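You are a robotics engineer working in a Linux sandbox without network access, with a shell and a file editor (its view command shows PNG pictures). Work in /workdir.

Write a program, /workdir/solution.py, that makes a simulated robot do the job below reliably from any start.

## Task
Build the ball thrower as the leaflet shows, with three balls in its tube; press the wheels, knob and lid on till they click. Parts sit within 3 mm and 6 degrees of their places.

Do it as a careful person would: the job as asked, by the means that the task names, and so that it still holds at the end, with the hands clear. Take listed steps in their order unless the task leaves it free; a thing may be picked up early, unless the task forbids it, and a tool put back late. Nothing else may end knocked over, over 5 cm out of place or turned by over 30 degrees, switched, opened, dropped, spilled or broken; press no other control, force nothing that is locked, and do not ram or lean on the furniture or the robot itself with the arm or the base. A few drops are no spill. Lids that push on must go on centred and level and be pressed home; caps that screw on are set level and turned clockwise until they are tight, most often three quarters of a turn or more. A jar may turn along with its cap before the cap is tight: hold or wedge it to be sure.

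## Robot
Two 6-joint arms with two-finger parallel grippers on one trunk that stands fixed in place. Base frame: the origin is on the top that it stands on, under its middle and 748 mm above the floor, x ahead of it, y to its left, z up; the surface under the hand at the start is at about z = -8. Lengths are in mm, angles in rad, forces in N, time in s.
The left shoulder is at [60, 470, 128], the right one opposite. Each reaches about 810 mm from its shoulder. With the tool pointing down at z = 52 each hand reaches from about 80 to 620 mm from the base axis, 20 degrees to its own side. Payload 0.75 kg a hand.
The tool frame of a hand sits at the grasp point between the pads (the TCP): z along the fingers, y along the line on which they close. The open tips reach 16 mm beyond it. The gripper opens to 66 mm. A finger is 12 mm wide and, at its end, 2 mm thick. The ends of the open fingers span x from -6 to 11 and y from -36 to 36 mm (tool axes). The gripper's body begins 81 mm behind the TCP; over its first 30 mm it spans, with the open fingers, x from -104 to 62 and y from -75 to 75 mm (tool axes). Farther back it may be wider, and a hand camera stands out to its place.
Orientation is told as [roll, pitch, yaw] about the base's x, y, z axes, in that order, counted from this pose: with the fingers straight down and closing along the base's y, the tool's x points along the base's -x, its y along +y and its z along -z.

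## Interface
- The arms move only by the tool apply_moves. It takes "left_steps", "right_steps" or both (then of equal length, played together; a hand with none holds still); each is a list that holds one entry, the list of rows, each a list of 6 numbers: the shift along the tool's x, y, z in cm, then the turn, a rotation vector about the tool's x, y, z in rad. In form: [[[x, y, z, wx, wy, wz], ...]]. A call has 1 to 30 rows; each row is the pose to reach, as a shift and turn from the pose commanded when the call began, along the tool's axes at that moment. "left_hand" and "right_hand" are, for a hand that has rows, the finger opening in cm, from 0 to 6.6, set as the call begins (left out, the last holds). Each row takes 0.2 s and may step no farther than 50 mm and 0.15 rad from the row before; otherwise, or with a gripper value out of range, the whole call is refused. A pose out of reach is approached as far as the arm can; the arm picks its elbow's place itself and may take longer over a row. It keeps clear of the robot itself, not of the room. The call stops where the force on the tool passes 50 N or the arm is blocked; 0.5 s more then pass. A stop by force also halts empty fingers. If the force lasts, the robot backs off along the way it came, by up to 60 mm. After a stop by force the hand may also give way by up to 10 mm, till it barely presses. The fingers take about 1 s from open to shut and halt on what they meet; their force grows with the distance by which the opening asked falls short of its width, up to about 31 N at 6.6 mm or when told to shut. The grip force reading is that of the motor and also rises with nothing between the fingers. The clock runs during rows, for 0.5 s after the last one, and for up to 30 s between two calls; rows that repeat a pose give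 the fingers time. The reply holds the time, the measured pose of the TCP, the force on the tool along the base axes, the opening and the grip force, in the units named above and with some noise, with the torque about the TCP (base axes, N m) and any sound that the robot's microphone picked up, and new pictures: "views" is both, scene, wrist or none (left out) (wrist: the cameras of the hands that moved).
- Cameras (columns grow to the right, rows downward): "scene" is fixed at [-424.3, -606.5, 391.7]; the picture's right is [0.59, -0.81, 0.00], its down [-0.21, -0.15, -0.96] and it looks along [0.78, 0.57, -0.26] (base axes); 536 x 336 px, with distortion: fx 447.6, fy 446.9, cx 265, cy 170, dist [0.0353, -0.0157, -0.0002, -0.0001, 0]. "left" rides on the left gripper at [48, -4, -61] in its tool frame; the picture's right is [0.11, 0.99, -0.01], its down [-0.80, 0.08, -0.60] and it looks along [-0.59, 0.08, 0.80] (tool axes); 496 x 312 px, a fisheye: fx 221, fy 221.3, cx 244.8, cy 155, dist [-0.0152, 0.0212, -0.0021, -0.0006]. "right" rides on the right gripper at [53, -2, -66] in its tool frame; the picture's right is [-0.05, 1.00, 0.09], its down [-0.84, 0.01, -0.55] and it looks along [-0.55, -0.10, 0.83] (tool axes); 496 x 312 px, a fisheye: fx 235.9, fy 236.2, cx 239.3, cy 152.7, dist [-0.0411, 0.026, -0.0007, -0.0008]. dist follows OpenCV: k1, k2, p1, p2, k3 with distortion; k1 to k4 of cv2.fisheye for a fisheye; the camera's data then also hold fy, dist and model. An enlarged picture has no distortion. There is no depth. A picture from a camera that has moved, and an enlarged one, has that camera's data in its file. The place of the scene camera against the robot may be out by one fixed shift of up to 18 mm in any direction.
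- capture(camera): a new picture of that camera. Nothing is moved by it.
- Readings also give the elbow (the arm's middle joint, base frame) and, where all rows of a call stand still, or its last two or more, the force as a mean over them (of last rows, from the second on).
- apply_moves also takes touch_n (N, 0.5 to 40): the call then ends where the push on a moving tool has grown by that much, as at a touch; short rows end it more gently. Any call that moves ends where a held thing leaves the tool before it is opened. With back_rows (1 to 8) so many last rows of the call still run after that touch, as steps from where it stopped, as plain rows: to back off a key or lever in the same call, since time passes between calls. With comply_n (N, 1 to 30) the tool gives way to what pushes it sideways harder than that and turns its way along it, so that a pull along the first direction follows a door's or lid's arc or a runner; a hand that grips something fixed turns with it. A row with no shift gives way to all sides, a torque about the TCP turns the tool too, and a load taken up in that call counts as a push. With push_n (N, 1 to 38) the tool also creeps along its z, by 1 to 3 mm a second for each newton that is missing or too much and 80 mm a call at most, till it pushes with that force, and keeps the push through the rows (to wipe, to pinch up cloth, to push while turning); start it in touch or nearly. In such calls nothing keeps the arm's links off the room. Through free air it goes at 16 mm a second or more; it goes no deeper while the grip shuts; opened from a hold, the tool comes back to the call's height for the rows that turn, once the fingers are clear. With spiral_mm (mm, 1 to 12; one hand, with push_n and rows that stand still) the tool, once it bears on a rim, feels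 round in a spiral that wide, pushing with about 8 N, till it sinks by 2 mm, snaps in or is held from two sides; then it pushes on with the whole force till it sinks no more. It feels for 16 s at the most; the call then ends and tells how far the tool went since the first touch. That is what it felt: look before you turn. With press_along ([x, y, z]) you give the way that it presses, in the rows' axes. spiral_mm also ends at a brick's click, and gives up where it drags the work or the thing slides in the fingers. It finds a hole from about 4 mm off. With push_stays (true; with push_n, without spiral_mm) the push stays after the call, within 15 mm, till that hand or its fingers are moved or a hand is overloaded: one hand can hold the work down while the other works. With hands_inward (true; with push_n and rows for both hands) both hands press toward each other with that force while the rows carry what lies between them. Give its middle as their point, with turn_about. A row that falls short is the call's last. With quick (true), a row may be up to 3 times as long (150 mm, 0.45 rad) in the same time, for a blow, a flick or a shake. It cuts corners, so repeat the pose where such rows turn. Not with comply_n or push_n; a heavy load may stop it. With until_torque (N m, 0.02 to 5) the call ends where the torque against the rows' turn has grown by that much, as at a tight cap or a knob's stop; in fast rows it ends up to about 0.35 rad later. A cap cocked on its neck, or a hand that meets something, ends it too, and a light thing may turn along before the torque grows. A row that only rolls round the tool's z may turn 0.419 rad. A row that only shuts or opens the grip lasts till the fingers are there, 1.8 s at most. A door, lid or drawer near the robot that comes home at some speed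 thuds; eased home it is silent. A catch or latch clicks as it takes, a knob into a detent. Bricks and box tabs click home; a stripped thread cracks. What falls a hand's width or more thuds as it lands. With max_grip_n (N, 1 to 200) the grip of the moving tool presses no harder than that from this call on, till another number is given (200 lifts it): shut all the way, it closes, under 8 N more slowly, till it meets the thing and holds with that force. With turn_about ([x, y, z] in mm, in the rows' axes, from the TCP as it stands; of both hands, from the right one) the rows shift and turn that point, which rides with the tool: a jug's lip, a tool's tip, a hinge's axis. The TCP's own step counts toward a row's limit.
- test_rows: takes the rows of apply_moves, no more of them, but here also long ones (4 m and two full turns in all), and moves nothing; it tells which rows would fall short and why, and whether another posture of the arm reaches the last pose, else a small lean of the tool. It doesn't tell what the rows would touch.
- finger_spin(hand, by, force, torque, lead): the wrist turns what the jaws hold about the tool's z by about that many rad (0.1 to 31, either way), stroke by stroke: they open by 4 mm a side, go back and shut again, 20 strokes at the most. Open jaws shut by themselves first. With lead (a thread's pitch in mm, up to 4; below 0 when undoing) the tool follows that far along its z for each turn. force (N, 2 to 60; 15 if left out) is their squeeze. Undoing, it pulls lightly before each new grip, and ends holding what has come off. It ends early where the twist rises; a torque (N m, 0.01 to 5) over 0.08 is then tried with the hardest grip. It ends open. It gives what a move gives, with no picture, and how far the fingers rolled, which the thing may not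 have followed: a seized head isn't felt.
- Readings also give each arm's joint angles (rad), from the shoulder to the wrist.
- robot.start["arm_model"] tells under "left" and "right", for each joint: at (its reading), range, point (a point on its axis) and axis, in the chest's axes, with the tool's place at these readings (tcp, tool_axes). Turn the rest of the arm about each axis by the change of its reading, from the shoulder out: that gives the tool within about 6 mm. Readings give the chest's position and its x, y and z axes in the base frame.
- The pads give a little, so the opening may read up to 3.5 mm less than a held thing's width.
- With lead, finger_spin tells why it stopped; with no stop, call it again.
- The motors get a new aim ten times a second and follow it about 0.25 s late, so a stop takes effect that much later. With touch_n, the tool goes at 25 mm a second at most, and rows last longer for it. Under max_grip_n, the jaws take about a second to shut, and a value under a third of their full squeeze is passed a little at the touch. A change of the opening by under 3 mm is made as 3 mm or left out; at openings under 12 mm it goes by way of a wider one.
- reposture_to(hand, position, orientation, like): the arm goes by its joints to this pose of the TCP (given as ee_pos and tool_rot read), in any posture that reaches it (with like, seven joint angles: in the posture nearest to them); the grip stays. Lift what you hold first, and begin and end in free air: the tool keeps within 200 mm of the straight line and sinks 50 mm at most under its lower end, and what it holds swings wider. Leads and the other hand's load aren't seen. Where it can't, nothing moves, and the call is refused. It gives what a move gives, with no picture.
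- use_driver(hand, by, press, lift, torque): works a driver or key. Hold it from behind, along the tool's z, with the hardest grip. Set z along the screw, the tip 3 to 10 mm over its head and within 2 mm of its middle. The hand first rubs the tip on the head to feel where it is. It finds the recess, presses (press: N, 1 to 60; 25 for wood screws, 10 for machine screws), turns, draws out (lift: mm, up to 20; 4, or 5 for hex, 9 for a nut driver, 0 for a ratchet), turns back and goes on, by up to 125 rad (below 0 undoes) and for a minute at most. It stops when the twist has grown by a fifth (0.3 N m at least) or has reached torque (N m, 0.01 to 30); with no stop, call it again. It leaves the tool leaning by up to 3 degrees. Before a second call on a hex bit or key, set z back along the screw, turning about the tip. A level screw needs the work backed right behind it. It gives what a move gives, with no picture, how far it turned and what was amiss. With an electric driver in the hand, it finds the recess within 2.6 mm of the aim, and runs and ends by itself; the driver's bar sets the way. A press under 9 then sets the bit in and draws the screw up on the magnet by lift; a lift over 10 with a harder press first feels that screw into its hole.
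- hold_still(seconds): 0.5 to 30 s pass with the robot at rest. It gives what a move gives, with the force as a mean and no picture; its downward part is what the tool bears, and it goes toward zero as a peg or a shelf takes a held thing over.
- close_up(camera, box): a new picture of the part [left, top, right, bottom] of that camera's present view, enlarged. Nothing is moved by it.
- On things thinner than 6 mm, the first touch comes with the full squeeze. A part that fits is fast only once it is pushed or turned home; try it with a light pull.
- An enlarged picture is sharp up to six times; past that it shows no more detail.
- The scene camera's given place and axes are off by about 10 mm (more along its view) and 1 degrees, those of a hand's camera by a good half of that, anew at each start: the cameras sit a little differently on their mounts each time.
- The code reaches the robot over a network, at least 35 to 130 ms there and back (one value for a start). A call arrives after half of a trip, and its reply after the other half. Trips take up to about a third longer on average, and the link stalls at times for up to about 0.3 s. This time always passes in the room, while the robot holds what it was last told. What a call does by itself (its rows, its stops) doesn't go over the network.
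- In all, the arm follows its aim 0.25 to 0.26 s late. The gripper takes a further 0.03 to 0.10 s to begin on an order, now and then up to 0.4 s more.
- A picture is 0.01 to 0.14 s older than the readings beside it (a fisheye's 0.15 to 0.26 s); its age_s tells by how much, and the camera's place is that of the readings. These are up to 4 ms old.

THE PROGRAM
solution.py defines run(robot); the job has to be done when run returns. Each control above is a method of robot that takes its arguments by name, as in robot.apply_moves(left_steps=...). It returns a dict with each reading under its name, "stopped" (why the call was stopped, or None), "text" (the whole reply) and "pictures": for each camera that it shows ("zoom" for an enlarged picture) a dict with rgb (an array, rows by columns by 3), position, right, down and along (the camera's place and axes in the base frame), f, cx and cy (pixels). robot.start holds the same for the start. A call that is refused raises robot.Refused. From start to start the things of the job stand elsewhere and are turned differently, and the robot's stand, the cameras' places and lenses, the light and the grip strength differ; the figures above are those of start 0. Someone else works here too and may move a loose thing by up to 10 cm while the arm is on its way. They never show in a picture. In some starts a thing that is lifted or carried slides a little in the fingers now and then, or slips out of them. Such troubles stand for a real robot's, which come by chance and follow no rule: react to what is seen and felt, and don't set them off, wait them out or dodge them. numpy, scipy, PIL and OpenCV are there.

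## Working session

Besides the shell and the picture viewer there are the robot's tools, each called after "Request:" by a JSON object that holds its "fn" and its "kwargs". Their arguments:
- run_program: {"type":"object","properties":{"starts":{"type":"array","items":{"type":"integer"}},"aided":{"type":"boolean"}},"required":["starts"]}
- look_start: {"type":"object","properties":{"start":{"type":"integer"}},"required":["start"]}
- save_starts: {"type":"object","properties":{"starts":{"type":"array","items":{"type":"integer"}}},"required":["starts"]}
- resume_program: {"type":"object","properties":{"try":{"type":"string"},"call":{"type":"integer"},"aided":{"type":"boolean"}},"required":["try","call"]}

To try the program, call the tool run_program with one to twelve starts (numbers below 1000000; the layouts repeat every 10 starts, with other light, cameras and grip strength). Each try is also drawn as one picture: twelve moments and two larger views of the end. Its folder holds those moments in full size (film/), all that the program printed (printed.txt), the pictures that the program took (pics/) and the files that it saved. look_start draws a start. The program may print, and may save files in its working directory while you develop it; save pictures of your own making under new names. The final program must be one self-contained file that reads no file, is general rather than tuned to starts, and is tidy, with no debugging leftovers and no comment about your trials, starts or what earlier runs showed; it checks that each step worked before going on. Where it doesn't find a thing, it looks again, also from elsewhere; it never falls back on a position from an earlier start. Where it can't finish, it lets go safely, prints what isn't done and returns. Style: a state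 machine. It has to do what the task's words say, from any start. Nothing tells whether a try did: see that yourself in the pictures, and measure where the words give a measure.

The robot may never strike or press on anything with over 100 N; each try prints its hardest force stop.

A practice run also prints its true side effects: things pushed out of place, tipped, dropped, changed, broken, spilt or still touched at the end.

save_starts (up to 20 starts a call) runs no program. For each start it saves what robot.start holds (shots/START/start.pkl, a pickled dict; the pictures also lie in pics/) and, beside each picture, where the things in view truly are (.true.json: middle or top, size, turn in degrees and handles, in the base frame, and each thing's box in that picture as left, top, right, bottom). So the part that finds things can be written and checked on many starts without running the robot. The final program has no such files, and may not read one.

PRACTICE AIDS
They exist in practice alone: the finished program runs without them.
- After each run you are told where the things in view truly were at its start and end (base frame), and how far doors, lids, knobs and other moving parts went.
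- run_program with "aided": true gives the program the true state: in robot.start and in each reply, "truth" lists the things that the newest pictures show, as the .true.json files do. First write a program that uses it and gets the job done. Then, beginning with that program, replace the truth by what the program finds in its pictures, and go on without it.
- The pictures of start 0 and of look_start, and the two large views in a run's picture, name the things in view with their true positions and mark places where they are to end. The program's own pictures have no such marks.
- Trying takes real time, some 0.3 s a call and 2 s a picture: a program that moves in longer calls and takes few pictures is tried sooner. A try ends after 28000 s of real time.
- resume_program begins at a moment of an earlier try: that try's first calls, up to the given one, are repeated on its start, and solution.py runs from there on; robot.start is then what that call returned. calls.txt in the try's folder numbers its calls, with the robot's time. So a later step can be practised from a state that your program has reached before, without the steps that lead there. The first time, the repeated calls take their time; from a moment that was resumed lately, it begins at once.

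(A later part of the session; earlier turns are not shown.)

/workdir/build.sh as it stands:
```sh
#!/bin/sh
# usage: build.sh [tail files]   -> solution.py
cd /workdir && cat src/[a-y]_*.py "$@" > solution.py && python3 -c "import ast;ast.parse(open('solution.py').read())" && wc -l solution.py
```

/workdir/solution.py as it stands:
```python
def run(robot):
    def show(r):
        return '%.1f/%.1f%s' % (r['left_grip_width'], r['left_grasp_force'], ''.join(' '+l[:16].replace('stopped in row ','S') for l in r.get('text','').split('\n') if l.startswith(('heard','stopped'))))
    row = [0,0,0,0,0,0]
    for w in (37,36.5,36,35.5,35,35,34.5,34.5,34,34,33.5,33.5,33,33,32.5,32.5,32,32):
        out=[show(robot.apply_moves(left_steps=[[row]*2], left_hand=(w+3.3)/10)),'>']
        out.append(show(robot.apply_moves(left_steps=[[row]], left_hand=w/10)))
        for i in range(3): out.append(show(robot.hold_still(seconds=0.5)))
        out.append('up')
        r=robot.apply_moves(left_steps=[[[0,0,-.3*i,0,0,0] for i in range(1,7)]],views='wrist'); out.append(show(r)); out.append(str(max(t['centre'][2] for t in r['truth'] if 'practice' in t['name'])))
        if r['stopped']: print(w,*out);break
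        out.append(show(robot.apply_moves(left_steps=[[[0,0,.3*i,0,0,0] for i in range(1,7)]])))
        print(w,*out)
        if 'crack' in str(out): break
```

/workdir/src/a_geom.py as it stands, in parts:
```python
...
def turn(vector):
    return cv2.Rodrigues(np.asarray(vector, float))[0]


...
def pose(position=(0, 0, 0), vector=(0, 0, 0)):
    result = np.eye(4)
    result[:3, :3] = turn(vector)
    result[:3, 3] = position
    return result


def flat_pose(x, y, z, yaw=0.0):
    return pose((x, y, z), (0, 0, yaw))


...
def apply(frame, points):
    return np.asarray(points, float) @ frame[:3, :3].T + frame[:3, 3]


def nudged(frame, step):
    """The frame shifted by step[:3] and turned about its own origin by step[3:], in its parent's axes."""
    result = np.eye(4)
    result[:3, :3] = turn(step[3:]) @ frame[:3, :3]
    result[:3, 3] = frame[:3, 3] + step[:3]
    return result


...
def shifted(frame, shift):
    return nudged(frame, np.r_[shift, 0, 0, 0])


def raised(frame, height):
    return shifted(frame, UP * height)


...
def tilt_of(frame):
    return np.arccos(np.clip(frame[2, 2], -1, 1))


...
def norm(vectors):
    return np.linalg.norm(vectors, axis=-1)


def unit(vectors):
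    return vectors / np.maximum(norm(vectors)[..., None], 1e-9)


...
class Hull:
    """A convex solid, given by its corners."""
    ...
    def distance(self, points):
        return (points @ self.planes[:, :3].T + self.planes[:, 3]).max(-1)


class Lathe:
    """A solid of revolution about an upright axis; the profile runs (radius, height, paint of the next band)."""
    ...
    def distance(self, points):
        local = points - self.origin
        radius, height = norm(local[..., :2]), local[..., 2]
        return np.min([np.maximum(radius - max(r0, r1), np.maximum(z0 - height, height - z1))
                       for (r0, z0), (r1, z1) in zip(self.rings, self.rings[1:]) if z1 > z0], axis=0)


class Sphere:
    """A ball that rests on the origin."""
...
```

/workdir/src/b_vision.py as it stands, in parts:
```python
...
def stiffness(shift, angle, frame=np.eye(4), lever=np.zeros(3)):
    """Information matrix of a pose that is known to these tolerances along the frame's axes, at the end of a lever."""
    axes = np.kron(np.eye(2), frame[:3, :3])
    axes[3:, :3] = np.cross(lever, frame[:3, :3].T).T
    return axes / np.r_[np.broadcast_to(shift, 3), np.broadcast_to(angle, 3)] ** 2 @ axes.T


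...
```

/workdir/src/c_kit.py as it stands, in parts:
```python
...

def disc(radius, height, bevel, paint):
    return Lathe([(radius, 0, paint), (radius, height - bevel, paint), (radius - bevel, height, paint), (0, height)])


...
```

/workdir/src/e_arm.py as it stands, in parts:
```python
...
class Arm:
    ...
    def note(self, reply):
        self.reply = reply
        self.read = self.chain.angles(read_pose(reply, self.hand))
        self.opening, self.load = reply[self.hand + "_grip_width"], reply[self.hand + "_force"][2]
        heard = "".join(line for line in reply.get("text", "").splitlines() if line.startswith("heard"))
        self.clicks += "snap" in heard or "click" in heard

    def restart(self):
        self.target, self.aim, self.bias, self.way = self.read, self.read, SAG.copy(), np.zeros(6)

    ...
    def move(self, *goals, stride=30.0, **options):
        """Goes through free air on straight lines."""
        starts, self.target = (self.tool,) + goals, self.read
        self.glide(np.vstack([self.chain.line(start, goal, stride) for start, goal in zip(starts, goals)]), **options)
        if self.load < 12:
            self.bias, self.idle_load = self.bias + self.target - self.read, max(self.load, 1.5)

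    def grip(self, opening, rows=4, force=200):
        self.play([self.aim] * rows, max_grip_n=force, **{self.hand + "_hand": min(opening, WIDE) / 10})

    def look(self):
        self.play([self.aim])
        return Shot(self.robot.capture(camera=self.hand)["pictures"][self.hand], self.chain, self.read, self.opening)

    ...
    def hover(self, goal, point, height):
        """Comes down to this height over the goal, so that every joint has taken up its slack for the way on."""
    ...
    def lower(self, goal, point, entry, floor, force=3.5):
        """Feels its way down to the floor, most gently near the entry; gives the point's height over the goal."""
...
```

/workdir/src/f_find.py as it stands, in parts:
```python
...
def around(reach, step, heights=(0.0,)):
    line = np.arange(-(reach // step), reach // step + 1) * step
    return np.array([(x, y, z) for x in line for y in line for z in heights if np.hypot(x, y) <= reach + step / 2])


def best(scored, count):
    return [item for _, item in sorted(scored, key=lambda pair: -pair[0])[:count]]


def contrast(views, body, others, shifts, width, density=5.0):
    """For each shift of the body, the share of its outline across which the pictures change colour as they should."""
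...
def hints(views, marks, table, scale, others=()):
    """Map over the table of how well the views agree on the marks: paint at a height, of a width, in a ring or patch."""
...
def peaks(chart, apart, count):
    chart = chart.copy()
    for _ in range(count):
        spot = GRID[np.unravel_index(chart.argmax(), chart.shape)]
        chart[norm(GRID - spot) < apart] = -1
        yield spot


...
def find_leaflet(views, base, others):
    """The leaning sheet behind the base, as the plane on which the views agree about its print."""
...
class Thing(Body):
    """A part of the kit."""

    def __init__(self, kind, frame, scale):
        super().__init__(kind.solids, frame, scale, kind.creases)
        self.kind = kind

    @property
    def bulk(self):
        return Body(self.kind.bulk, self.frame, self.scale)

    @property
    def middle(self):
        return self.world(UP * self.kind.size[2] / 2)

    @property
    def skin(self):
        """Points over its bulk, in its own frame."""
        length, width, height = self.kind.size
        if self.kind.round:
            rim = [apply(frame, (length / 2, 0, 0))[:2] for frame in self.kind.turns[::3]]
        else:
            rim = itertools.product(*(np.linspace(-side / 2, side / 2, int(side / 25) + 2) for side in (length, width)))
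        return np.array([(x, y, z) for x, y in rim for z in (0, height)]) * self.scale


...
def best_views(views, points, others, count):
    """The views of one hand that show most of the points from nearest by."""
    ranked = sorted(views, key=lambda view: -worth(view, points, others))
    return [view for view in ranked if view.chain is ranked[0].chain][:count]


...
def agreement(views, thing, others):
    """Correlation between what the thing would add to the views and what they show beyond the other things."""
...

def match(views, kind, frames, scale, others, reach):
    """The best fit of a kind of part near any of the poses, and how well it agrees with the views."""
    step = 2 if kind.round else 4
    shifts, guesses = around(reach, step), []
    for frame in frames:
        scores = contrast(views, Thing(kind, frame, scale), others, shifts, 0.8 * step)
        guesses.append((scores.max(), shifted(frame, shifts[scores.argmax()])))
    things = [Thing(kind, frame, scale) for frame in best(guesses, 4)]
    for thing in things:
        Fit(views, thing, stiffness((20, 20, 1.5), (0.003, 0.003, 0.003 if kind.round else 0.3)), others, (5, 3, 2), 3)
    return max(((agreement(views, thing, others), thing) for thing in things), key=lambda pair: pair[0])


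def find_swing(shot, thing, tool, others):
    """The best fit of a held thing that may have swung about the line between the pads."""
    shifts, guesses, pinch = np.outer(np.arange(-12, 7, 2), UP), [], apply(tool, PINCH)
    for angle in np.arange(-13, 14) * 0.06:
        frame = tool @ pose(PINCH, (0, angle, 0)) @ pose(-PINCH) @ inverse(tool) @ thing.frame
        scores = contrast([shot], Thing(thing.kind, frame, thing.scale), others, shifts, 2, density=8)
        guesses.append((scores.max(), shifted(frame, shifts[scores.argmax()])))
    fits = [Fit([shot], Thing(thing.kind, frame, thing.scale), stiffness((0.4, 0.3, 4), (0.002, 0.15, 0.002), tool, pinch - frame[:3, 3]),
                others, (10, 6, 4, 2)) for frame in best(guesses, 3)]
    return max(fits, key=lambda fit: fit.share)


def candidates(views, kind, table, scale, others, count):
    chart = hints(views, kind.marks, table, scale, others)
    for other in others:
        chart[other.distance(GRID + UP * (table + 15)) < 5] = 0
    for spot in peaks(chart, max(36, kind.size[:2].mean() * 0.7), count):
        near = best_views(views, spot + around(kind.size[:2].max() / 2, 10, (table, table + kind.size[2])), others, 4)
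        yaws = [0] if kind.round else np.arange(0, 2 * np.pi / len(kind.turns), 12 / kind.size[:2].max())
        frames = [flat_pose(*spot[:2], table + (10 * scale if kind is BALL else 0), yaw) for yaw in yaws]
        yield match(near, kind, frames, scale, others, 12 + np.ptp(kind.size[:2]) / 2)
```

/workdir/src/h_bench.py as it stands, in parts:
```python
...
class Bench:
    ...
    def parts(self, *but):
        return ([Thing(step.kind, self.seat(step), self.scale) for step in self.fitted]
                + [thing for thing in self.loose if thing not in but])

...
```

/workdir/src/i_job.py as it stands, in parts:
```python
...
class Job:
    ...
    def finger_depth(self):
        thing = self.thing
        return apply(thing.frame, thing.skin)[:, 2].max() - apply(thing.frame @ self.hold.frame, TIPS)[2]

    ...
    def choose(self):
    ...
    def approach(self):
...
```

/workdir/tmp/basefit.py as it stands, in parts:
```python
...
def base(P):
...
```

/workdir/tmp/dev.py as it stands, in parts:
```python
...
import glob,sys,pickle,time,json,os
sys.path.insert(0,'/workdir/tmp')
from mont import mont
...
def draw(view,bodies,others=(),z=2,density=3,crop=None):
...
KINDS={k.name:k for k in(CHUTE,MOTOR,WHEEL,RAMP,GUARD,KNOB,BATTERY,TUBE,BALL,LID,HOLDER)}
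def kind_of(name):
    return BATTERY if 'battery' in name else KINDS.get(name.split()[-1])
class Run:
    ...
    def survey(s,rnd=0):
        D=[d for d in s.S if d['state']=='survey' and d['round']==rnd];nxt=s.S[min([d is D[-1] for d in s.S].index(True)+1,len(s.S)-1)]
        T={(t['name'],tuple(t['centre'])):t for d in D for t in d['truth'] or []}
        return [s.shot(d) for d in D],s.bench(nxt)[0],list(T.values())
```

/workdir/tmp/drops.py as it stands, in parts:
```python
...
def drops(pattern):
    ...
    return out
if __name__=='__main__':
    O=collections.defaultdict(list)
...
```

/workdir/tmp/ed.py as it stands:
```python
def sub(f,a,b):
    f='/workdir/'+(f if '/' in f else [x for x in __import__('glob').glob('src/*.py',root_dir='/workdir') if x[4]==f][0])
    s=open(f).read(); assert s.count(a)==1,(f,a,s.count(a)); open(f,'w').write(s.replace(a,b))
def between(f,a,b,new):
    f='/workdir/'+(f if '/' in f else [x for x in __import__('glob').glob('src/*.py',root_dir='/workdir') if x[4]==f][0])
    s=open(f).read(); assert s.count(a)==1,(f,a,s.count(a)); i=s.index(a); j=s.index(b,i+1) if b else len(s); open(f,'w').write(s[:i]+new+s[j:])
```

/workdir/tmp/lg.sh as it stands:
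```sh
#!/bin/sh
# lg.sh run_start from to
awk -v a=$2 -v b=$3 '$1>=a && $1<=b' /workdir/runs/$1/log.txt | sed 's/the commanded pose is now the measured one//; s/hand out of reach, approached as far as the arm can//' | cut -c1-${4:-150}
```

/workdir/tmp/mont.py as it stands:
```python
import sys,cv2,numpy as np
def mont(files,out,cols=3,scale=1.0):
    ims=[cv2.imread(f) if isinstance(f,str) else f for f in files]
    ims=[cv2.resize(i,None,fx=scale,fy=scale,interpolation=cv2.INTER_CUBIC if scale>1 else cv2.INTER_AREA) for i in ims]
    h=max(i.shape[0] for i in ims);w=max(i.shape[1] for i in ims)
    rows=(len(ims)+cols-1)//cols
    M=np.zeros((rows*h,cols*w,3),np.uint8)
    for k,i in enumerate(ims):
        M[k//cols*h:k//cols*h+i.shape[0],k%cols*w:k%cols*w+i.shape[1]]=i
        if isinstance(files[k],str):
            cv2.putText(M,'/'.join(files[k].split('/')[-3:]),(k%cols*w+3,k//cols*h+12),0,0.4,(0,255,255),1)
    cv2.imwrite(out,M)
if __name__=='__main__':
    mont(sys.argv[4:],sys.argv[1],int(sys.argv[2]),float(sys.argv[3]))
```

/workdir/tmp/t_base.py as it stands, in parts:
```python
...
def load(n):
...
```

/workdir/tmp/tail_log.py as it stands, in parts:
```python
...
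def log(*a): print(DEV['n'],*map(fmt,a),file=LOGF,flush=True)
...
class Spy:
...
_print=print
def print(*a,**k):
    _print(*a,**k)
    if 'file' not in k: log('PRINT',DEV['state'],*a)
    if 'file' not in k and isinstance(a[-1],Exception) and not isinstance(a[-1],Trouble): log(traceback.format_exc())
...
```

```bash
cd /workdir && cat > tmp/mkresume.py <<'EOF'
"""mkresume.py run:call [run:call ...] > tmp/tail_res.py ; the state is chosen by the nearest hand readings; use after tail_log"""
import sys,pickle,base64,zlib,numpy as np,re
out=[]
for a in sys.argv[1:]:
    run,call=a.split(':');call=int(call)
    S,st=pickle.load(open(f'/workdir/runs/{run}/log.pkl','rb'))
    d=[s for s in S if s['n']<=call and s['loose']][-1]
    t=float([l for l in open(f'/workdir/runs/{run}/calls.txt') if l.split()[0]==str(call)][0].split()[1])
    mounts={h:[s for s in S if s['hand']==h][-1] for h in('left','right')}
    st={k:v for k,v in st.items() if k not in('text','truth')};st['pictures']={h:{**p,'rgb':np.zeros((4,4,3))} for h,p in st['pictures'].items()}
    out.append(dict(t=t,start=st,chains={h:(m['offsets'],m['mount']) for h,m in mounts.items()},**{k:d[k] for k in('base','scale','done','loose')}))
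print(f'''

import base64,zlib
SAVED=pickle.loads(zlib.decompress(base64.b64decode({base64.b64encode(zlib.compress(pickle.dumps(out)))!r})))
def restore(robot):
    d=min(SAVED,key=lambda d:abs(d['t']-robot.start['t']));spy=Spy(robot);now=robot.start;spy.start=d['start'];job=Job(spy);DEV['t0']=time.time();DEV['job']=job
    for arm in job.arms:
        arm.chain.offsets,arm.chain.mount=d['chains'][arm.hand]
        if arm.hand+'_ee_pos' not in now: now=robot.hold_still(seconds=0.5)
        arm.note(now);arm.restart()
    b=job.bench;b.base.frame,b.base.scale=d['base'],d['scale'];b.fitted,job.todo=job.todo[:d['done']],job.todo[d['done']:]
    K={{k.name:k for k in(CHUTE,MOTOR,WHEEL,RAMP,GUARD,KNOB,BATTERY,TUBE,BALL,LID,HOLDER)}}
    for n,f,me in d['loose']:
        b.loose.append(Thing(K[n],f,b.scale))
        if me: job.thing=b.loose[-1]
    job.calibrated,job.rounds=True,1
    return job
def run(robot):
    job=restore(robot)
    try: job.run()
    finally: pickle.dump((DEV['shots'],job.robot.start),open('log.pkl','wb'));log('END',time.time()-DEV['t0'])
''')
EOF
python3 tmp/mkresume.py 018_start55:962 018_start46:838 018_start57:745 > tmp/tail_res.py
cat > tmp/tail_ball.py <<'EOF'

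def run(robot):
    job=restore(robot);arm=job.arms[0];job.stale=False
    def show(r):
        return '%.1f/%.1f%s' % (r['left_grip_width'], r['left_grasp_force'], ''.join(' '+l[:17].replace('stopped in row ','S') for l in r.get('text','').split('\n') if l.startswith(('heard','stopped'))))
    def soft(f,*a,**k):
        try: f(*a,**k)
        except Trouble: pass
        out.append(show(arm.reply))
    def height():
        arm.look();return 'z%d'%(max(t['centre'][2] for t in DEV['last']['truth'] if 'practice' in t['name'])-apply(arm.tool,PINCH)[2])
    arm.move(raised(arm.tool,50));job.choose()
    for s in (2,2.5,3,3,3.5,3.5,4,4,4.5,4.5,5,5,5.5,6):
        out=[]
        job.approach();thing=job.thing
        goal, depth = thing.frame @ job.hold.frame, job.finger_depth()
        arm.hover(goal, PINCH, depth + 4);arm.lower(goal, PINCH, depth, 0);w=job.hold.width-s
        soft(arm.grip,job.hold.width+1.5,2);out.append('>')
        soft(arm.grip,w,1)
        for i in range(3): out.append(show(robot.hold_still(seconds=0.5)))
        out.append('up')
        soft(arm.move,raised(goal,30),stride=12);soft(arm.move,shifted(goal,(-30,0,60)),raised(goal,30));out.append(height())
        arm.lower(goal,PINCH,20,0);arm.grip(job.hold.opening);arm.move(raised(goal,50))
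        _print(s,'%.1f'%w,*out)
        if 'crack' in str(out): break
EOF
./build.sh tmp/tail_log.py tmp/tail_res.py tmp/tail_ball.py
```

```text
1798 solution.py
```

Request:
{"fn": "resume_program", "kwargs": {"try": "018_start55", "call": 962, "aided": true}}

```text
start 55: the program ran to its end; ended at 1616 s after 354 calls; force stops 0; side effects: bt ball0 broken; picture: runs/027_start55/film.png
truly, at the start (base frame, mm): thrower base middle [368.0, 1.0, 54.0], turned -91.0 degrees; white ball chute middle [100.0, 135.0, 14.0], turned -93.0 degrees; wheel motor middle [199.0, -110.0, 24.0], turned -79.0 degrees; wheel motor middle [129.0, -229.0, 24.0], turned -112.0 degrees; orange ramp middle [163.0, 358.0, 21.0], turned 165.0 degrees; red wheel guard middle [405.0, -261.0, 36.0], turned -13.0 degrees; battery pack middle [262.0, -256.0, 20.0], turned 8.0 degrees; clear feed tube middle [259.0, 337.0, 56.0], turned -113.0 degrees; yellow practice ball middle [488.0, 315.0, 23.0], turned -109.0 degrees; yellow practice ball middle [465.0, 247.0, 23.0], turned -109.0 degrees; yellow practice ball middle [442.0, 179.0, 23.0], turned -50.0 degrees; green throwing wheel middle [152.0, -177.0, 4.0], turned -74.0 degrees; green throwing wheel middle [326.0, -193.0, 4.0], turned -65.0 degrees; white speed knob middle [184.0, 129.0, 5.0], turned -68.0 degrees; blue tube lid middle [323.0, 317.0, 4.0], turned -131.0 degrees; leaflet middle [593.0, -53.0, 136.0], turned -92.0 degrees
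truly, at the end (base frame, mm): thrower base middle [368.0, 2.0, 54.0], turned -91.0 degrees; white ball chute middle [368.0, -7.0, 42.0], turned 89.0 degrees; wheel motor middle [411.0, -36.0, 51.0], turned -156.0 degrees; wheel motor middle [324.0, -35.0, 51.0], turned -172.0 degrees; orange ramp middle [367.0, -92.0, 49.0], turned -91.0 degrees; red wheel guard middle [368.0, -35.0, 64.0], turned -91.0 degrees; battery pack middle [304.0, 86.0, 48.0], turned 89.0 degrees; clear feed tube middle [370.0, 83.0, 156.0], turned -128.0 degrees; yellow practice ball middle [485.0, 319.0, 21.0], turned -114.0 degrees; yellow practice ball middle [463.0, 250.0, 23.0], turned -108.0 degrees; yellow practice ball middle [442.0, 182.0, 23.0], turned -49.0 degrees; green throwing wheel middle [411.0, -36.0, 73.0], turned -104.0 degrees; green throwing wheel middle [324.0, -35.0, 73.0], turned -81.0 degrees; white speed knob middle [305.0, 21.0, 37.0], turned -84.0 degrees; blue tube lid middle [323.0, 317.0, 4.0], turned -131.0 degrees; ball holder middle [463.0, 250.0, 2.0], turned -108.0 degrees
2 35.1 38.9/0.1 > 33.7/1.0 S1  33.7/0.4 33.7/1.3 33.7/1.2 up 33.7/1.4 33.7/0.6 z0
2.5 34.6 38.6/0.1 > 33.0/0.9 S1  33.0/1.0 33.0/1.0 33.0/0.9 up 33.0/1.0 33.0/1.5 z0
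3 34.1 38.9/0.1 > 32.0/1.2 S1  29.4/2.0 34.3/0.1 34.3/0.2 up 34.3/0.0 34.3/0.1 z-1
3 34.1 38.3/0.1 > 32.3/1.0 35.3/0.0 35.3/0.1 35.3/0.1 up 35.3/0.1 35.3/0.0 z-29
3.5 33.6 38.3/0.0 > 33.3/1.2 33.3/0.2 33.3/0.2 33.3/0.6 up 33.3/0.2 33.3/0.6 z4
3.5 33.6 38.3/0.0 > 33.7/0.7 33.7/0.3 33.7/0.8 33.7/0.5 up 33.7/0.2 33.7/0.2 z4
4 33.1 38.6/0.1 > 32.0/1.4 S1  32.0/1.0 32.0/0.8 32.0/0.9 up 32.0/0.7 32.0/0.5 z3
4 33.1 38.9/0.1 > 32.0/1.3 S1  31.7/0.9 31.7/1.3 31.7/0.8 up 31.7/0.9 31.7/0.6 z2
4.5 32.6 38.6/0.2 > 32.0/1.3 heard: crack S1  33.0/0.3 33.0/0.2 33.0/0.4 up 33.0/0.1 33.0/0.5 z2
```

```bash
cd /workdir; tmp/lg.sh 018_start50 1000 1330 170 | grep -v "fit base" | head -60
```

```text
1000   lower [1.7 -.2 -1.7 -8.0] entry 5.0 F 6.2
1007   crowding inf [142 52 38]
1010   crowding inf [138 52 38]
1013   crowding inf [139 52 38]
1016   crowding inf [141 52 38]
1016 plan 4.5 1
1016 == battery left  lean 0.24 t 838
1023   match [3.4 2.1 -1.2 -.0 -.0 -9.3] 0.61
1026   fit battery [-.3 .3 .1] [-.7 -3.2 -3.3] 0.95 77 agree 0.62 [3.1 -3.2 -1.6] 0
1041   lower [1.1 -.3 1.1 5.1] entry 26 F .5
1045   fit battery [-.4 .3 .4] [.9 -2.3 -.3] 0.85 83 agree 0.75 [-1.3 .9 -1.2] 0
1046   TEXT seat ['heard: thud', 'stopped in row 6 (left hand): the held thing left the tool; ']
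1046 PRINT seat Trouble: the left arm stopped: stopped in row 6 (left hand): the held thing left the tool; 
1047   MOVED battery pack [145 67 20] tilt 0 from [145 55 20]
1049 == battery left  lean 0.24 t 860
1117 SURVEY 1.067 [304 41 -7.3] ball[379 271 24] ball[402 335 24] ball[412 376 23] holder[410 345 -.6] lid[244 283 2.7] battery[142 65 20] tube[144 160 61]
1122 plan 6.8 2
1122 == battery right relay [84 -76 -7.3] lean 0.24 t 940
1127   match [.4 -.9 -.4 -.0 .0 -21] 0.69
1130   fit battery [.0 .3 .8] [-3.0 .1 -2.5] 0.88 69 agree 0.76
1145   lower [-.2 -.1 .8 4.6] entry 26 F .1
1149   fit battery [-1.0 .1 .0] [-2.8 .2 -.0] 0.95 82 agree 0.82 [-3.8 -3.2 -.7] 1
1157   lower [1.4 .6 8.3 -5.7] entry 30 F 1.1
1161   lower [1.3 1.6 -1.2 -1.8] entry 5.0 F 8.7
1168   crowding inf [86 -76 38]
1171   crowding inf [82 -76 38]
1174   crowding inf [87 -76 37]
1177   crowding inf [85 -76 38]
1180   crowding inf [83 -76 38]
1183   crowding inf [81 -76 37]
1186   crowding inf [88 -76 37]
1189   crowding inf [80 -76 37]
1195   crowding inf [138 -53 38]
1201   crowding inf [86 -76 38]
1205   crowding inf [131 -110 38]
1210   crowding inf [86 -77 38]
1215   crowding inf [109 -1.8 38]
1219   crowding inf [139 -54 38]
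1222   crowding inf [82 -76 38]
1224 plan 6.6 2
1224 == battery right relay [144 48 -7.3] lean 0.12 t 982
1228   match [1.0 1.2 -1.1 .0 .0 -3.8] 0.65
1231   fit battery [-.1 -.2 .3] [.4 -.0 -2.4] 0.88 57 agree 0.67 [-2.8 -2.6 -.1] 0
1247   lower [.9 .8 1.0 -3.8] entry 26 F 1.2
1251   fit battery [.1 -.1 -.0] [.5 -1.3 .2] 0.93 82 agree 0.70 [-1.9 -2.7 -.3] 0
1252   TEXT set_down ['heard: thud', 'stopped in row 7 (right hand): the held thing left the tool; ']
1252 PRINT set_down Trouble: the right arm stopped: stopped in row 7 (right hand): the held thing left the tool; 
1255 == battery right relay [144 48 -7.3] lean 0.12 t 1001
1322 SURVEY 1.067 [304 40 -7.3] ball[379 271 24] ball[402 335 24] ball[412 376 23] holder[409 345 .5] lid[244 283 2.5] battery[84 -77 19.9] tube[144 160 61]
1323 == battery left  lean 0.12 t 1112
1328   match [-.1 .1 -1.9 .0 -.0 -6.6] 0.73
```

```bash
cd /workdir && cp -r src old/src_v4 && cat tmp/ed.py && python3 -c "
import pickle
D=pickle.load(open('tmp/drops.pkl','rb'))
print([d for d in D if d['t'] and d['t']['tilt']>60][3])
for i,d in enumerate(D):
    t=d['t']; print(i,d['run'][-2:],d['kind'][:4],'t%d z%d'%(t['tilt'],t['foot_top_z'][0]-d['table']) if t else None,end=' | ')
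"
```

```text
def sub(f,a,b):
    f='/workdir/'+(f if '/' in f else [x for x in __import__('glob').glob('src/*.py',root_dir='/workdir') if x[4]==f][0])
    s=open(f).read(); assert s.count(a)==1,(f,a,s.count(a)); open(f,'w').write(s.replace(a,b))
def between(f,a,b,new):
    f='/workdir/'+(f if '/' in f else [x for x in __import__('glob').glob('src/*.py',root_dir='/workdir') if x[4]==f][0])
    s=open(f).read(); assert s.count(a)==1,(f,a,s.count(a)); i=s.index(a); j=s.index(b,i+1) if b else len(s); open(f,'w').write(s[:i]+new+s[j:])
{'run': '017_start30', 'n': 1095, 'kind': 'guard', 'at': array([ 338., -101.,  191.]), 'rel': array([132.,  36., 185.]), 'k': 22, 'K': 34, 'round': 6, 't': {'name': 'red wheel guard', 'centre': [360.0, -82.0, 38.0], 'size': [32.0, 194.0, 93.0], 'yaw': 106.0, 'tilt': 80, 'foot_top_z': [4.0, 72.0]}, 'moving': 1, 'table': np.float64(-6.125601405194453)}
0 30 chut t90 z-1 | 1 30 moto t0 z-1 | 2 30 moto t90 z-6 | 3 30 ramp t141 z11 | 4 30 guar t80 z10 | 5 30 knob t90 z-5 | 6 30 batt t90 z-1 | 7 30 tube t90 z-11 | 8 31 chut t0 z48 | 9 31 moto t90 z-2 | 10 31 whee t90 z-9 | 11 31 ramp t0 z0 | 12 31 guar None | 13 31 knob None | 14 31 batt None | 15 31 tube None | 16 32 chut t90 z0 | 17 32 moto t90 z-3 | 18 32 whee t0 z0 | 19 32 ramp t137 z12 | 20 32 guar t0 z39 | 21 32 knob t0 z0 | 22 32 batt t90 z0 | 23 32 tube t90 z-1 | 24 33 chut t90 z0 | 25 33 moto t90 z-7 | 26 33 whee t0 z0 | 27 33 ramp t90 z0 | 28 33 guar t93 z34 | 29 33 knob t0 z27 | 30 33 tube t90 z-7 | 31 34 chut t90 z0 | 32 34 moto t90 z-6 | 33 34 whee t90 z0 | 34 34 ramp t0 z29 | 35 34 guar t0 z40 | 36 34 knob t0 z29 | 37 34 batt t90 z0 | 38 34 tube t90 z-9 | 39 35 chut t0 z0 | 40 35 moto t90 z-6 | 41 35 whee t0 z0 | 42 35 ramp t90 z0 | 43 35 guar t118 z0 | 44 35 knob t90 z-4 | 45 35 batt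 t0 z0 | 46 35 tube t90 z-8 | 47 37 chut t90 z-2 | 48 37 moto t0 z-2 | 49 37 moto t90 z-8 | 50 37 ramp t90 z28 | 51 37 guar t10 z-2 | 52 37 knob t0 z44 | 53 37 batt t90 z-2 | 54 37 tube t90 z-9 | 55 38 moto t90 z-4 | 56 38 whee t180 z-2 | 57 38 ramp t90 z-2 | 58 38 guar t0 z28 | 59 38 knob t180 z-2 | 60 38 batt t0 z-2 | 61 38 tube t90 z-11 | 62 39 chut t90 z0 | 63 39 moto t90 z-6 | 64 39 whee t0 z0 | 65 39 ramp t109 z22 | 66 39 guar t0 z29 | 67 39 knob t0 z35 | 68 39 batt t0 z0 | 69 39 tube t90 z-9 | 70 46 chut None | 71 46 moto t90 z-5 | 72 46 moto t90 z-4 | 73 46 ramp t90 z0 | 74 46 guar t69 z39 | 75 46 knob t180 z29 | 76 46 batt t0 z0 | 77 46 tube t0 z103 | 
```

```bash
cd /workdir && cat > tmp/e1.py <<'EOF'
import sys;sys.path.insert(0,'/workdir/tmp')
from ed import *
between('c','def disc(','STAND = ','''def disc(radius, height, bevel, paint, underside=()):
    return Lathe([*underside, (radius, 0, paint), (radius, height - bevel, paint), (radius - bevel, height, paint), (0, height)])


class Kind:
    """A kind of part.

    grips: points to pinch, each with the yaws of the hand that suit it.
    marks: paints by which it is found, each at a height, of a width and in a ring of a radius.
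    rests: for each other face that it can lie on, the way from there up to its middle.
    pivots: further grips for turning it over, each a point, a turn of the hand and a width.
    """

    def __init__(self, name, size, symmetry, solids, grips, marks, rests=(), pivots=(), creases=False):
        self.name, self.size, self.solids, self.pivots = name, np.array(size, float), solids, list(pivots)
        self.grips = [(point, UP * yaw, np.abs(turn(UP * yaw)[:, 1]) @ size) for point, yaws in grips for yaw in yaws]
        self.marks, self.creases, paint = marks, creases, marks[0][0]
        self.rests, self.round = np.array([UP * size[2] / 2, *rests]), symmetry == ROUND
        self.turns = np.array([flat_pose(0, 0, 0, 2 * np.pi * n / symmetry) for n in range(symmetry)])
        self.bulk = [disc(size[0] / 2, size[2], 1, paint) if self.round else box(0, 0, *size[:2], 0, size[2], paint)]

    def poses(self, spot, rest, scale, step):
        """The distinct poses, a step of yaw apart, in which it rests on this face at a spot."""
        tipped = pose(spot + UP * norm(rest) * scale, unit(np.cross(rest + (1e-6, 0, 0), UP)) * np.arccos(unit(rest)[2]))
        span = 2 * np.pi if norm(rest[:2]) else step if self.round else 2 * np.pi / len(self.turns)
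        return [nudged(tipped, np.r_[0, 0, 0, UP * yaw]) @ pose(-self.rests[0] * scale) for yaw in np.arange(0, span, step)]


ROUND = 24
ALONG, ACROSS = (0.0,), (np.pi / 2,)
CHUTE = Kind("chute", (120, 34, 38.5), 2,
             [Hull([(x, y, z) for x in (-60, 60) for y, z in ((0, 0), (side, 0), (side, 38.5), (0, 31.2))], "white")
              for side in (-17, 17)],
             [((x, 0, 22), ALONG) for x in (0, -20, 20)], [("white", 34, 34, 0)], [(60, 0, 0), (0, 17, 0), (0, 0, -19.2)],
             [((20, 0, 19.2), (side * np.pi / 2, 0, 0), 38.5) for side in (-1, 1)], creases=True)
MOTOR = Kind("motor", (35, 35, 60), ROUND,
             [Lathe([(0, 0, "steel"), (17.3, 0, "steel"), (17.3, 20.3, "black"), (17.3, 34.8, "steel"), (17.3, 38.2, "steel"),
                     (15.8, 39.7, "steel"), (7.9, 39.7, "brass"), (7.9, 42.8, "brass"), (3.9, 42.8, "steel"),
                     (3.9, 60, "steel"), (0, 60)])],
             [((0, 0, 31), ALONG)], [("black", 28, 24, 14), ("brass", 42, 14, 0)], [(17.3, 0, 0)], creases=True)
WHEEL = Kind("wheel", (56, 56, 18), ROUND,
             [Lathe([(0, -0.2, "black"), (5.4, -0.2, "white"), (17, -0.2, "green"), (26.1, 0, "green"), (28, 1.9, "green"),
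                     (28, 16.1, "green"), (26.1, 18, "green"), (17, 18.2, "white"), (5.4, 18.2, "black"), (0, 18.2)])],
             [((0, 0, 10.5), ALONG)], [("green", 14, 20, 23)], [(28, 0, 0)])
RAMP = Kind("ramp", (32, 39.5, 54), 1,
            [Hull([(x, y, z) for y in (-19.7, 19.7) for x, z in ((-16, 0), (16, 0), (16, 54.2), (12.2, 54), (-16, 30.8))],
                  "orange")],
            [((2, 0, 25), (0, np.pi)), ((0, 0, 20), (np.pi / 2, -np.pi / 2))], [("orange", 25, 50, 0)],
            [(16, 0, 0), (-16, 0, 0), (0, 19.7, 0), (0, -19.7, 0), (8.3, 0, -10.1)], creases=True)
GUARD = Kind("guard", (30, 182, 87), 2,
             [box(0, 0, 30, 182, 80, 87, "red", 1.2)] + [box(0, y, 30, 8, 0, 81, "red", 1.2) for y in (-87, 87)],
             [((0, y, 78), ACROSS) for y in (0, -25, 25)], [("red", 84, 45, 0)], [(15, 0, 0), (0, 0, -43.5)],
             [((0, y, 34), (0, 0, 0), 8) for y in (-87, 87)])
KNOB = Kind("knob", (28, 28, 20), ROUND, [disc(14, 20, 1.8, "white", [(0, 0, "black"), (3.2, 0, "white")])],
            [((0, 0, 11), ALONG)], [("white", 19, 28, 0)], [(14, 0, 0), (0, 0, -10)])
BATTERY = Kind("battery", (48, 28, 52), 2,
               [box(0, 0, 48, 28, 0, 52, "black", 2),
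                Hull([(sx * x, sy * y, z) for sx in (-1, 1) for sy in (-1, 1) for x, y in ((24.2, 12.2), (22.2, 14.2))
                      for z in (36.5, 43.5)], "yellow")],
               [((0, 0, 34), ALONG + ACROSS), ((-13, 0, 34), ALONG), ((13, 0, 34), ALONG)],
               [("black", 50, 40, 0), ("yellow", 40, 14, 20)], [(24, 0, 0), (0, 14, 0), (0, 0, -26)])
TUBE = Kind("tube", (49, 49, 130), ROUND,
            [Lathe([(24.4, 0, "glass"), (24.4, 21.5, "ring"), (24.4, 26, "glass"), (24.4, 104, "ring"), (24.4, 108.5, "glass"),
                    (24.4, 130)])],
            [((0, 0, 112), ALONG)], [("ring", 106, 5, 24.4), ("ring", 24, 5, 24.4)], [(24.4, 0, 0)])
BALL = Kind("ball", (40, 40, 40), ROUND, [Sphere(20, "yellow")], [((0, 0, 20), ALONG)], [("yellow", 28, 40, 0)])
LID = Kind("lid", (57, 57, 18.3), ROUND, [disc(28.5, 18.3, 1.6, "blue", [(0, 15, "blue"), (24.7, 15, "blue"), (24.7, 0, "blue")])],
           [((0, 0, 10.5), ALONG)], [("blue", 14, 57, 0)], [(28.5, 0, 0), (0, 0, -9.2)])
HOLDER = Kind("holder", (210, 52, 14), 2, [box(0, 0, 198, 50, 0, 8, "wood")], [], [("wood", 8, 60, 0)])

''')
sub('f','''    """A part of the kit."""

    def __init__(self, kind, frame, scale):
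        super().__init__(kind.solids, frame, scale, kind.creases)
        self.kind = kind
''','''    """A part of the kit; it is propped where it lies on something uneven."""

    def __init__(self, kind, frame, scale, propped=False):
        super().__init__(kind.solids, frame, scale, kind.creases)
        self.kind, self.propped = kind, propped

    def at(self, frame):
        return Thing(self.kind, frame, self.scale, self.propped)

    def prior(self, aside, yaw):
        """How freely a fit may move it where it lies; turns that change nothing are ruled out."""
        sink, tilt = (10, 0.25) if self.propped else (1.5, 0.004)
        idle = 0.001 if self.kind is BALL else (FAR, FAR, 0.001 if self.kind.round else FAR)
        return (stiffness((aside, aside, sink), (tilt, tilt, yaw), lever=self.middle - self.frame[:3, 3])
                + stiffness(FAR, idle, self.frame))

    @property
    def upright(self):
        return tilt_of(self.frame) < 0.4
''')
between('f','def match(','def find_swing','''def match(views, thing, frames, others, reach):
    """The best fit of a thing near any of the poses, and how well it agrees with the views."""
    step = 2 if len(frames) == 1 else 4
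    shifts, guesses = around(reach, step), []
    for frame in frames:
        scores = contrast(views, thing.at(frame), others, shifts, 0.8 * step)
        guesses.append((scores.max(), thing.at(shifted(frame, shifts[scores.argmax()]))))
    guesses = best(guesses, 4)
    for guess in guesses:
        Fit(views, guess, guess.prior(20, 0.3), others, (10, 7, 5, 3, 2) if thing.propped else (5, 3, 2), 3)
    return max(((agreement(views, guess, others), guess) for guess in guesses), key=lambda pair: pair[0])


''')
sub('f','contrast([shot], Thing(thing.kind, frame, thing.scale), others','contrast([shot], thing.at(frame), others')
sub('f','''    fits = [Fit([shot], Thing(thing.kind, frame, thing.scale), stiffness((0.4, 0.3, 4), (0.002, 0.15, 0.002), tool, pinch - frame[:3, 3]),
''','''    fits = [Fit([shot], thing.at(frame), stiffness((0.4, 0.3, 4), (0.002, 0.15, 0.002), tool, pinch - frame[:3, 3]),
''')
between('f','def candidates(',None,'''def match_at(views, thing, spot, rest, others, reach):
    size = thing.kind.size
    near = best_views(views, spot + around(size[:2].max() / 2, 10, (0, 2 * norm(rest))), others, 4)
    return match(near, thing, thing.kind.poses(spot, rest, thing.scale, 12 / size.max()), others, reach)


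def candidates(views, kind, table, scale, others, count):
    """Fits of a part that stands upright on the table, or of a ball on its holder."""
    chart = hints(views, kind.marks, table, scale, others)
    for other in others:
        chart[other.distance(GRID + UP * (table + 15)) < 5] = 0
    for spot in peaks(chart, max(36, kind.size[:2].mean() * 0.7), count):
        spot = spot + UP * (table + (10 * scale if kind is BALL else 0))
        yield match_at(views, Thing(kind, None, scale), spot, kind.rests[0], others, 12 + np.ptp(kind.size[:2]) / 2)


def strays(views, kind, base, others, count):
    """Fits of a part that has fallen on any face, on the table or on the base."""
    table, scale = base.frame[2, 3], base.scale
    over_base = base.distance(GRID + UP * (table + 15)) < 5
    for propped, floor in ((False, table), (True, table + (DECK + 4) * scale)):
        chart = hints(views, [(kind.marks[0][0], 0.7 * kind.size.min(), 30, 0)], floor, scale, others) * (over_base == propped)
        for spot, rest in itertools.product(peaks(chart, 20 + kind.size.max() / 2, count - propped), kind.rests):
            yield match_at(views, Thing(kind, None, scale, propped), spot + UP * floor, rest, others, kind.size.max() / 2)


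''')
EOF
python3 tmp/e1.py && cat > tmp/t9.py <<'EOF'
from dev import *
from multiprocessing import Pool
D=pickle.load(open('/workdir/tmp/drops.pkl','rb'))
def one(i):
    d=D[i];t=d['t'];k=KINDS[d['kind']];r=Run(d['run']);shots,b,T=r.survey(d['round']);t0=time.time()
    b.loose=[x for x in b.loose if x.kind is not k]
    b.fixtures.append(find_leaflet(shots,b.block,b.parts()));others=[b.base,*b.fixtures,*b.parts()]
    found=sorted(strays(shots,k,b.base,others,4),key=lambda p:-p[0])
    same=[np.array(x['centre']) for x in T if kind_of(x['name']) is k and (not t or norm(np.array(x['centre'])-t['centre'])>20)]
    out=[];ims=[]
    for s,th in found:
        e=norm(th.middle-t['centre']) if t else 999
        if any(norm(th.middle-c)<20 for c in same): continue
        if len(out)<4: out.append('%.2f t%d e%d%s'%(s,np.degrees(tilt_of(th.frame)),e,'P'*th.propped))
        if not ims: ims.append(draw(best_views(shots,apply(th.frame,th.skin),others,1)[0],[th],others,crop=200))
    return i,'%d %s %s %.0fs: '%(i,k.name[:4],'t%d z%d'%(t['tilt'],t['foot_top_z'][0]-d['table']) if t else None,time.time()-t0)+' | '.join(out),ims[0]
if __name__=='__main__':
    ids=[i for i,d in enumerate(D) if d['kind'] in sys.argv[1:] or str(i) in sys.argv[1:]];ids.sort(key=lambda i:D[i]['kind'])
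    ims=[]
    for i,l,im in Pool(2).imap(one,ids): print(l,flush=True);cv2.putText(im,str(i),(3,16),0,.6,(0,0,255),2);ims.append(im)
    ims+=[ims[0]*0]*(-len(ims)%7);cv2.imwrite('/workdir/tmp/o.png',np.vstack([np.hstack(ims[i:i+7]) for i in range(0,len(ims),7)]))
EOF
cd tmp && timeout 570 python3 t9.py motor battery
```

```text
6 batt t90 z-1 38s: 0.67 t89 e3 | 0.58 t20 e367P | 0.57 t174 e375P | 0.57 t86 e366P
14 batt None 40s: 0.80 t89 e999 | 0.44 t166 e999P | 0.43 t143 e999P | 0.42 t90 e999
22 batt t90 z0 39s: 0.69 t89 e2 | 0.49 t106 e262P | 0.49 t177 e297P | 0.48 t91 e259P
37 batt t90 z0 35s: 0.77 t90 e3 | 0.51 t90 e9 | 0.47 t172 e265P | 0.47 t106 e243P
45 batt t0 z0 36s: 0.48 t68 e305P | 0.46 t90 e71 | 0.43 t92 e286P | 0.43 t7 e288P
53 batt t90 z-2 37s: 0.76 t90 e9 | 0.55 t90 e771 | 0.48 t172 e262P | 0.45 t156 e293P
60 batt t0 z-2 37s: 0.61 t166 e231P | 0.54 t89 e866 | 0.54 t82 e243P | 0.52 t8 e243P
68 batt t0 z0 37s: 0.66 t0 e2 | 0.50 t89 e365P | 0.50 t161 e313P | 0.48 t90 e15
76 batt t0 z0 34s: 0.53 t105 e296P | 0.51 t158 e394P | 0.51 t22 e296P | 0.49 t115 e292P
1 moto t0 z-1 17s: 0.55 t90 e390P | 0.50 t6 e390P | 0.46 t90 e608 | 0.44 t108 e223P
2 moto t90 z-6 17s: 0.77 t89 e4 | 0.53 t83 e395P | 0.47 t96 e293P | 0.46 t90 e339
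9 moto t90 z-2 18s: 0.79 t89 e4 | 0.51 t89 e193 | 0.49 t76 e284P | 0.47 t1 e297P
17 moto t90 z-3 17s: 0.65 t89 e1 | 0.46 t4 e477P | 0.44 t89 e319 | 0.41 t98 e483P
25 moto t90 z-7 17s: 0.78 t90 e3 | 0.53 t89 e242 | 0.45 t59 e181P | 0.44 t94 e222P
32 moto t90 z-6 18s: 0.53 t90 e574 | 0.43 t90 e200 | 0.40 t109 e158P | 0.37 t89 e2
40 moto t90 z-6 18s: 0.69 t89 e0 | 0.52 t93 e302P | 0.50 t87 e136P | 0.47 t0 e130
48 moto t0 z-2 18s: 0.58 t89 e434 | 0.48 t0 e449 | 0.48 t108 e102P | 0.45 t109 e264P
49 moto t90 z-8 18s: 0.72 t89 e4 | 0.58 t89 e758 | 0.50 t105 e267P | 0.46 t14 e268P
55 moto t90 z-4 19s: 0.71 t90 e2 | 0.56 t103 e359P | 0.51 t106 e223P | 0.43 t90 e116
63 moto t90 z-6 17s: 0.70 t90 e3 | 0.51 t90 e115 | 0.41 t7 e288P | 0.37 t86 e214P
71 moto t90 z-5 17s: 0.74 t89 e2 | 0.48 t107 e372P | 0.39 t85 e506P | 0.32 t7 e396P
72 moto t90 z-4 17s: 0.63 t90 e3 | 0.52 t91 e163P | 0.52 t95 e257P | 0.51 t89 e599
```

```bash
cd /workdir/tmp && python3 - <<'EOF'
s=open('t9.py').read()
s=s.replace("    out=[];ims=[]\n","    out=[];ims=[];pickle.dump((b.fixtures[1].frame,b.fixtures[1].solids[0].corners,[(s,th.frame,th.propped) for s,th in found if not any(norm(th.middle-c)<20 for c in same)]),open(f'/workdir/tmp/cache/h{i}.pkl','wb'))\n")
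s=s.replace("found=sorted(strays(shots,k,b.base,others,4),","found=sorted([*strays(shots,k,b.base,others,4),*candidates(shots,k,b.table,b.scale,others,4)],")
open('t9.py','w').write(s)
EOF
mkdir -p cache; timeout 3000 python3 t9.py chute wheel ramp guard knob tube motor battery > t9.txt; grep -v "moto\|batt" t9.txt | cut -d'|' -f1-3
```

```text
Still running in the background as job /tmp/bash_jobs.1000/b7c8a4ec00d9 (pid 7436).
```

```bash
cd /workdir/tmp; cut -d'|' -f1-3 t9.txt
```

```text
6 batt t90 z-1 39s: 0.67 t89 e3 | 0.58 t20 e367P | 0.57 t174 e375P 
14 batt None 44s: 0.80 t89 e999 | 0.44 t166 e999P | 0.43 t143 e999P 
22 batt t90 z0 42s: 0.69 t89 e2 | 0.51 t0 e215 | 0.49 t106 e262P 
37 batt t90 z0 39s: 0.77 t90 e3 | 0.51 t90 e9 | 0.47 t172 e265P 
45 batt t0 z0 42s: 0.48 t68 e305P | 0.48 t0 e1 | 0.46 t90 e71 
53 batt t90 z-2 41s: 0.76 t90 e9 | 0.55 t90 e771 | 0.48 t172 e262P 
60 batt t0 z-2 43s: 0.67 t0 e2 | 0.61 t166 e231P | 0.54 t89 e866 
68 batt t0 z0 42s: 0.69 t0 e2 | 0.66 t0 e2 | 0.50 t89 e365P 
76 batt t0 z0 40s: 0.65 t0 e6 | 0.53 t105 e296P | 0.51 t158 e394P 
0 chut t90 z-1 107s: 0.79 t89 e3 | 0.70 t179 e3 | 0.69 t0 e5 
8 chut t0 z48 103s: 0.80 t179 e2P | 0.79 t0 e2P | 0.78 t94 e2P 
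16 chut t90 z0 91s: 0.72 t90 e2 | 0.66 t0 e4 | 0.66 t0 e4 
24 chut t90 z0 94s: 0.89 t89 e2 | 0.89 t89 e2 | 0.79 t179 e2 
31 chut t90 z0 90s: 0.81 t90 e0 | 0.80 t89 e1 | 0.78 t179 e1 
39 chut t0 z0 92s: 0.84 t0 e1 | 0.84 t0 e1 | 0.84 t0 e1 
47 chut t90 z-2 97s: 0.87 t89 e9 | 0.87 t89 e9 | 0.79 t0 e10 
62 chut t90 z0 90s: 0.83 t90 e3 | 0.80 t90 e3 | 0.74 t0 e6 
70 chut None 93s: 0.78 t0 e999 | 0.77 t0 e999 | 0.45 t110 e999P 
4 guar t80 z10 122s: 0.67 t81 e4P | 0.38 t177 e236P | 0.31 t1 e199P 
12 guar None 133s: 0.79 t179 e999P | 0.79 t179 e999 | 0.79 t179 e999 
20 guar t0 z39 111s: 0.79 t0 e1P | 0.74 t0 e1P | 0.42 t0 e59 
28 guar t93 z34 114s: 0.69 t93 e1P | 0.67 t92 e1P | 0.48 t177 e46P 
35 guar t0 z40 110s: 0.80 t0 e4P | 0.78 t0 e4P | 0.45 t90 e728 
43 guar t118 z0 122s: 0.77 t118 e2P | 0.77 t118 e2P | 0.51 t89 e14 
51 guar t10 z-2 112s: 0.68 t9 e7P | 0.67 t9 e6P | 0.58 t0 e17 
58 guar t0 z28 130s: 0.74 t0 e2P | 0.71 t0 e2P | 0.52 t11 e11P 
66 guar t0 z29 108s: 0.77 t0 e4P | 0.76 t0 e4P | 0.38 t179 e4P 
74 guar t69 z39 118s: 0.78 t69 e3P | 0.72 t68 e3P | 0.60 t0 e41 
5 knob t90 z-5 12s: 0.53 t90 e2 | 0.43 t164 e353P | 0.42 t94 e353P 
13 knob None 12s: 0.59 t20 e999P | 0.58 t122 e999P | 0.52 t90 e999P 
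21 knob t0 z0 12s: 0.84 t0 e2 | 0.84 t0 e2 | 0.69 t89 e3 
29 knob t0 z27 12s: 0.71 t3 e2P | 0.66 t177 e2P | 0.65 t73 e2P 
36 knob t0 z29 11s: 0.79 t2 e3P | 0.76 t177 e3P | 0.75 t73 e3P 
44 knob t90 z-4 12s: 0.87 t89 e1 | 0.76 t0 e2 | 0.76 t0 e2 
52 knob t0 z44 12s: 0.79 t1 e8P | 0.76 t178 e8P | 0.75 t76 e7P 
59 knob t180 z-2 12s: 0.73 t0 e2 | 0.73 t0 e2 | 0.64 t89 e3 
67 knob t0 z35 12s: 0.78 t1 e3P | 0.74 t178 e4P | 0.72 t74 e3P 
75 knob t180 z29 11s: 0.76 t0 e3P | 0.75 t178 e3P | 0.75 t100 e4P 
1 moto t0 z-1 17s: 0.68 t0 e5 | 0.55 t90 e390P | 0.50 t6 e390P 
2 moto t90 z-6 19s: 0.77 t89 e4 | 0.53 t83 e395P | 0.47 t96 e293P 
9 moto t90 z-2 19s: 0.79 t89 e4 | 0.51 t89 e193 | 0.49 t76 e284P 
17 moto t90 z-3 18s: 0.65 t89 e1 | 0.46 t4 e477P | 0.44 t89 e319 
25 moto t90 z-7 19s: 0.78 t90 e3 | 0.53 t89 e242 | 0.45 t59 e181P 
32 moto t90 z-6 18s: 0.53 t90 e574 | 0.43 t90 e200 | 0.41 t0 e295 
40 moto t90 z-6 19s: 0.69 t89 e0 | 0.52 t93 e302P | 0.50 t87 e136P 
48 moto t0 z-2 18s: 0.65 t0 e7 | 0.58 t89 e434 | 0.48 t0 e449 
49 moto t90 z-8 19s: 0.72 t89 e4 | 0.58 t89 e758 | 0.50 t105 e267P 
55 moto t90 z-4 20s: 0.71 t90 e2 | 0.56 t103 e359P | 0.51 t106 e223P 
63 moto t90 z-6 18s: 0.70 t90 e3 | 0.51 t90 e115 | 0.41 t7 e288P 
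71 moto t90 z-5 17s: 0.74 t89 e2 | 0.48 t107 e372P | 0.40 t0 e766 
72 moto t90 z-4 18s: 0.63 t90 e3 | 0.52 t91 e163P | 0.52 t95 e257P 
3 ramp t141 z11 54s: 0.85 t140 e4P | 0.84 t140 e4P | 0.79 t84 e6P 
11 ramp t0 z0 54s: 0.83 t0 e4 | 0.83 t0 e4 | 0.64 t89 e12 
19 ramp t137 z12 49s: 0.80 t136 e2P | 0.78 t42 e2P | 0.78 t80 e3P 
27 ramp t90 z0 52s: 0.77 t89 e3 | 0.68 t140 e2 | 0.67 t90 e3 
34 ramp t0 z29 52s: 0.85 t1 e4P | 0.85 t1 e4P | 0.80 t90 e9P 
42 ramp t90 z0 59s: 0.77 t90 e2 | 0.74 t140 e4 | 0.70 t89 e1 
50 ramp t90 z28 57s: 0.84 t90 e6P | 0.83 t93 e6P | 0.76 t86 e14P 
57 ramp t90 z-2 64s: 0.64 t90 e2 | 0.53 t89 e6 | 0.52 t89 e2 
65 ramp t109 z22 52s: 0.46 t109 e3P | 0.39 t84 e6P | 0.38 t23 e13P 
73 ramp t90 z0 49s: 0.61 t90 e3 | 0.54 t140 e4 | 0.51 t90 e3 
7 tube t90 z-11 19s: 0.50 t90 e4 | 0.42 t90 e4 | 0.32 t89 e598 
15 tube None 23s: 0.41 t89 e999 | 0.37 t89 e999 | 0.26 t83 e999P 
23 tube t90 z-1 24s: 0.39 t90 e2 | 0.29 t90 e77 | 0.26 t99 e150P 
30 tube t90 z-7 25s: 0.50 t89 e1 | 0.50 t89 e1 | 0.27 t95 e490P 
38 tube t90 z-9 24s: 0.54 t89 e1 | 0.32 t83 e213P | 0.22 t101 e329P 
46 tube t90 z-8 28s: 0.40 t89 e0 | 0.33 t95 e87P | 0.27 t89 e151 
54 tube t90 z-9 22s: 0.21 t91 e444P | 0.21 t85 e508P | 0.21 t99 e321P 
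61 tube t90 z-11 27s: 0.58 t89 e1 | 0.45 t89 e86 | 0.26 t82 e335P 
69 tube t90 z-9 25s: 0.49 t90 e2 | 0.49 t90 e2 | 0.31 t89 e213 
77 tube t0 z103 22s: 0.33 t86 e120P | 0.21 t89 e158 | 0.18 t76 e216P 
10 whee t90 z-9 16s: 0.79 t89 e3 | 0.79 t89 e4 | 0.34 t39 e242P 
```

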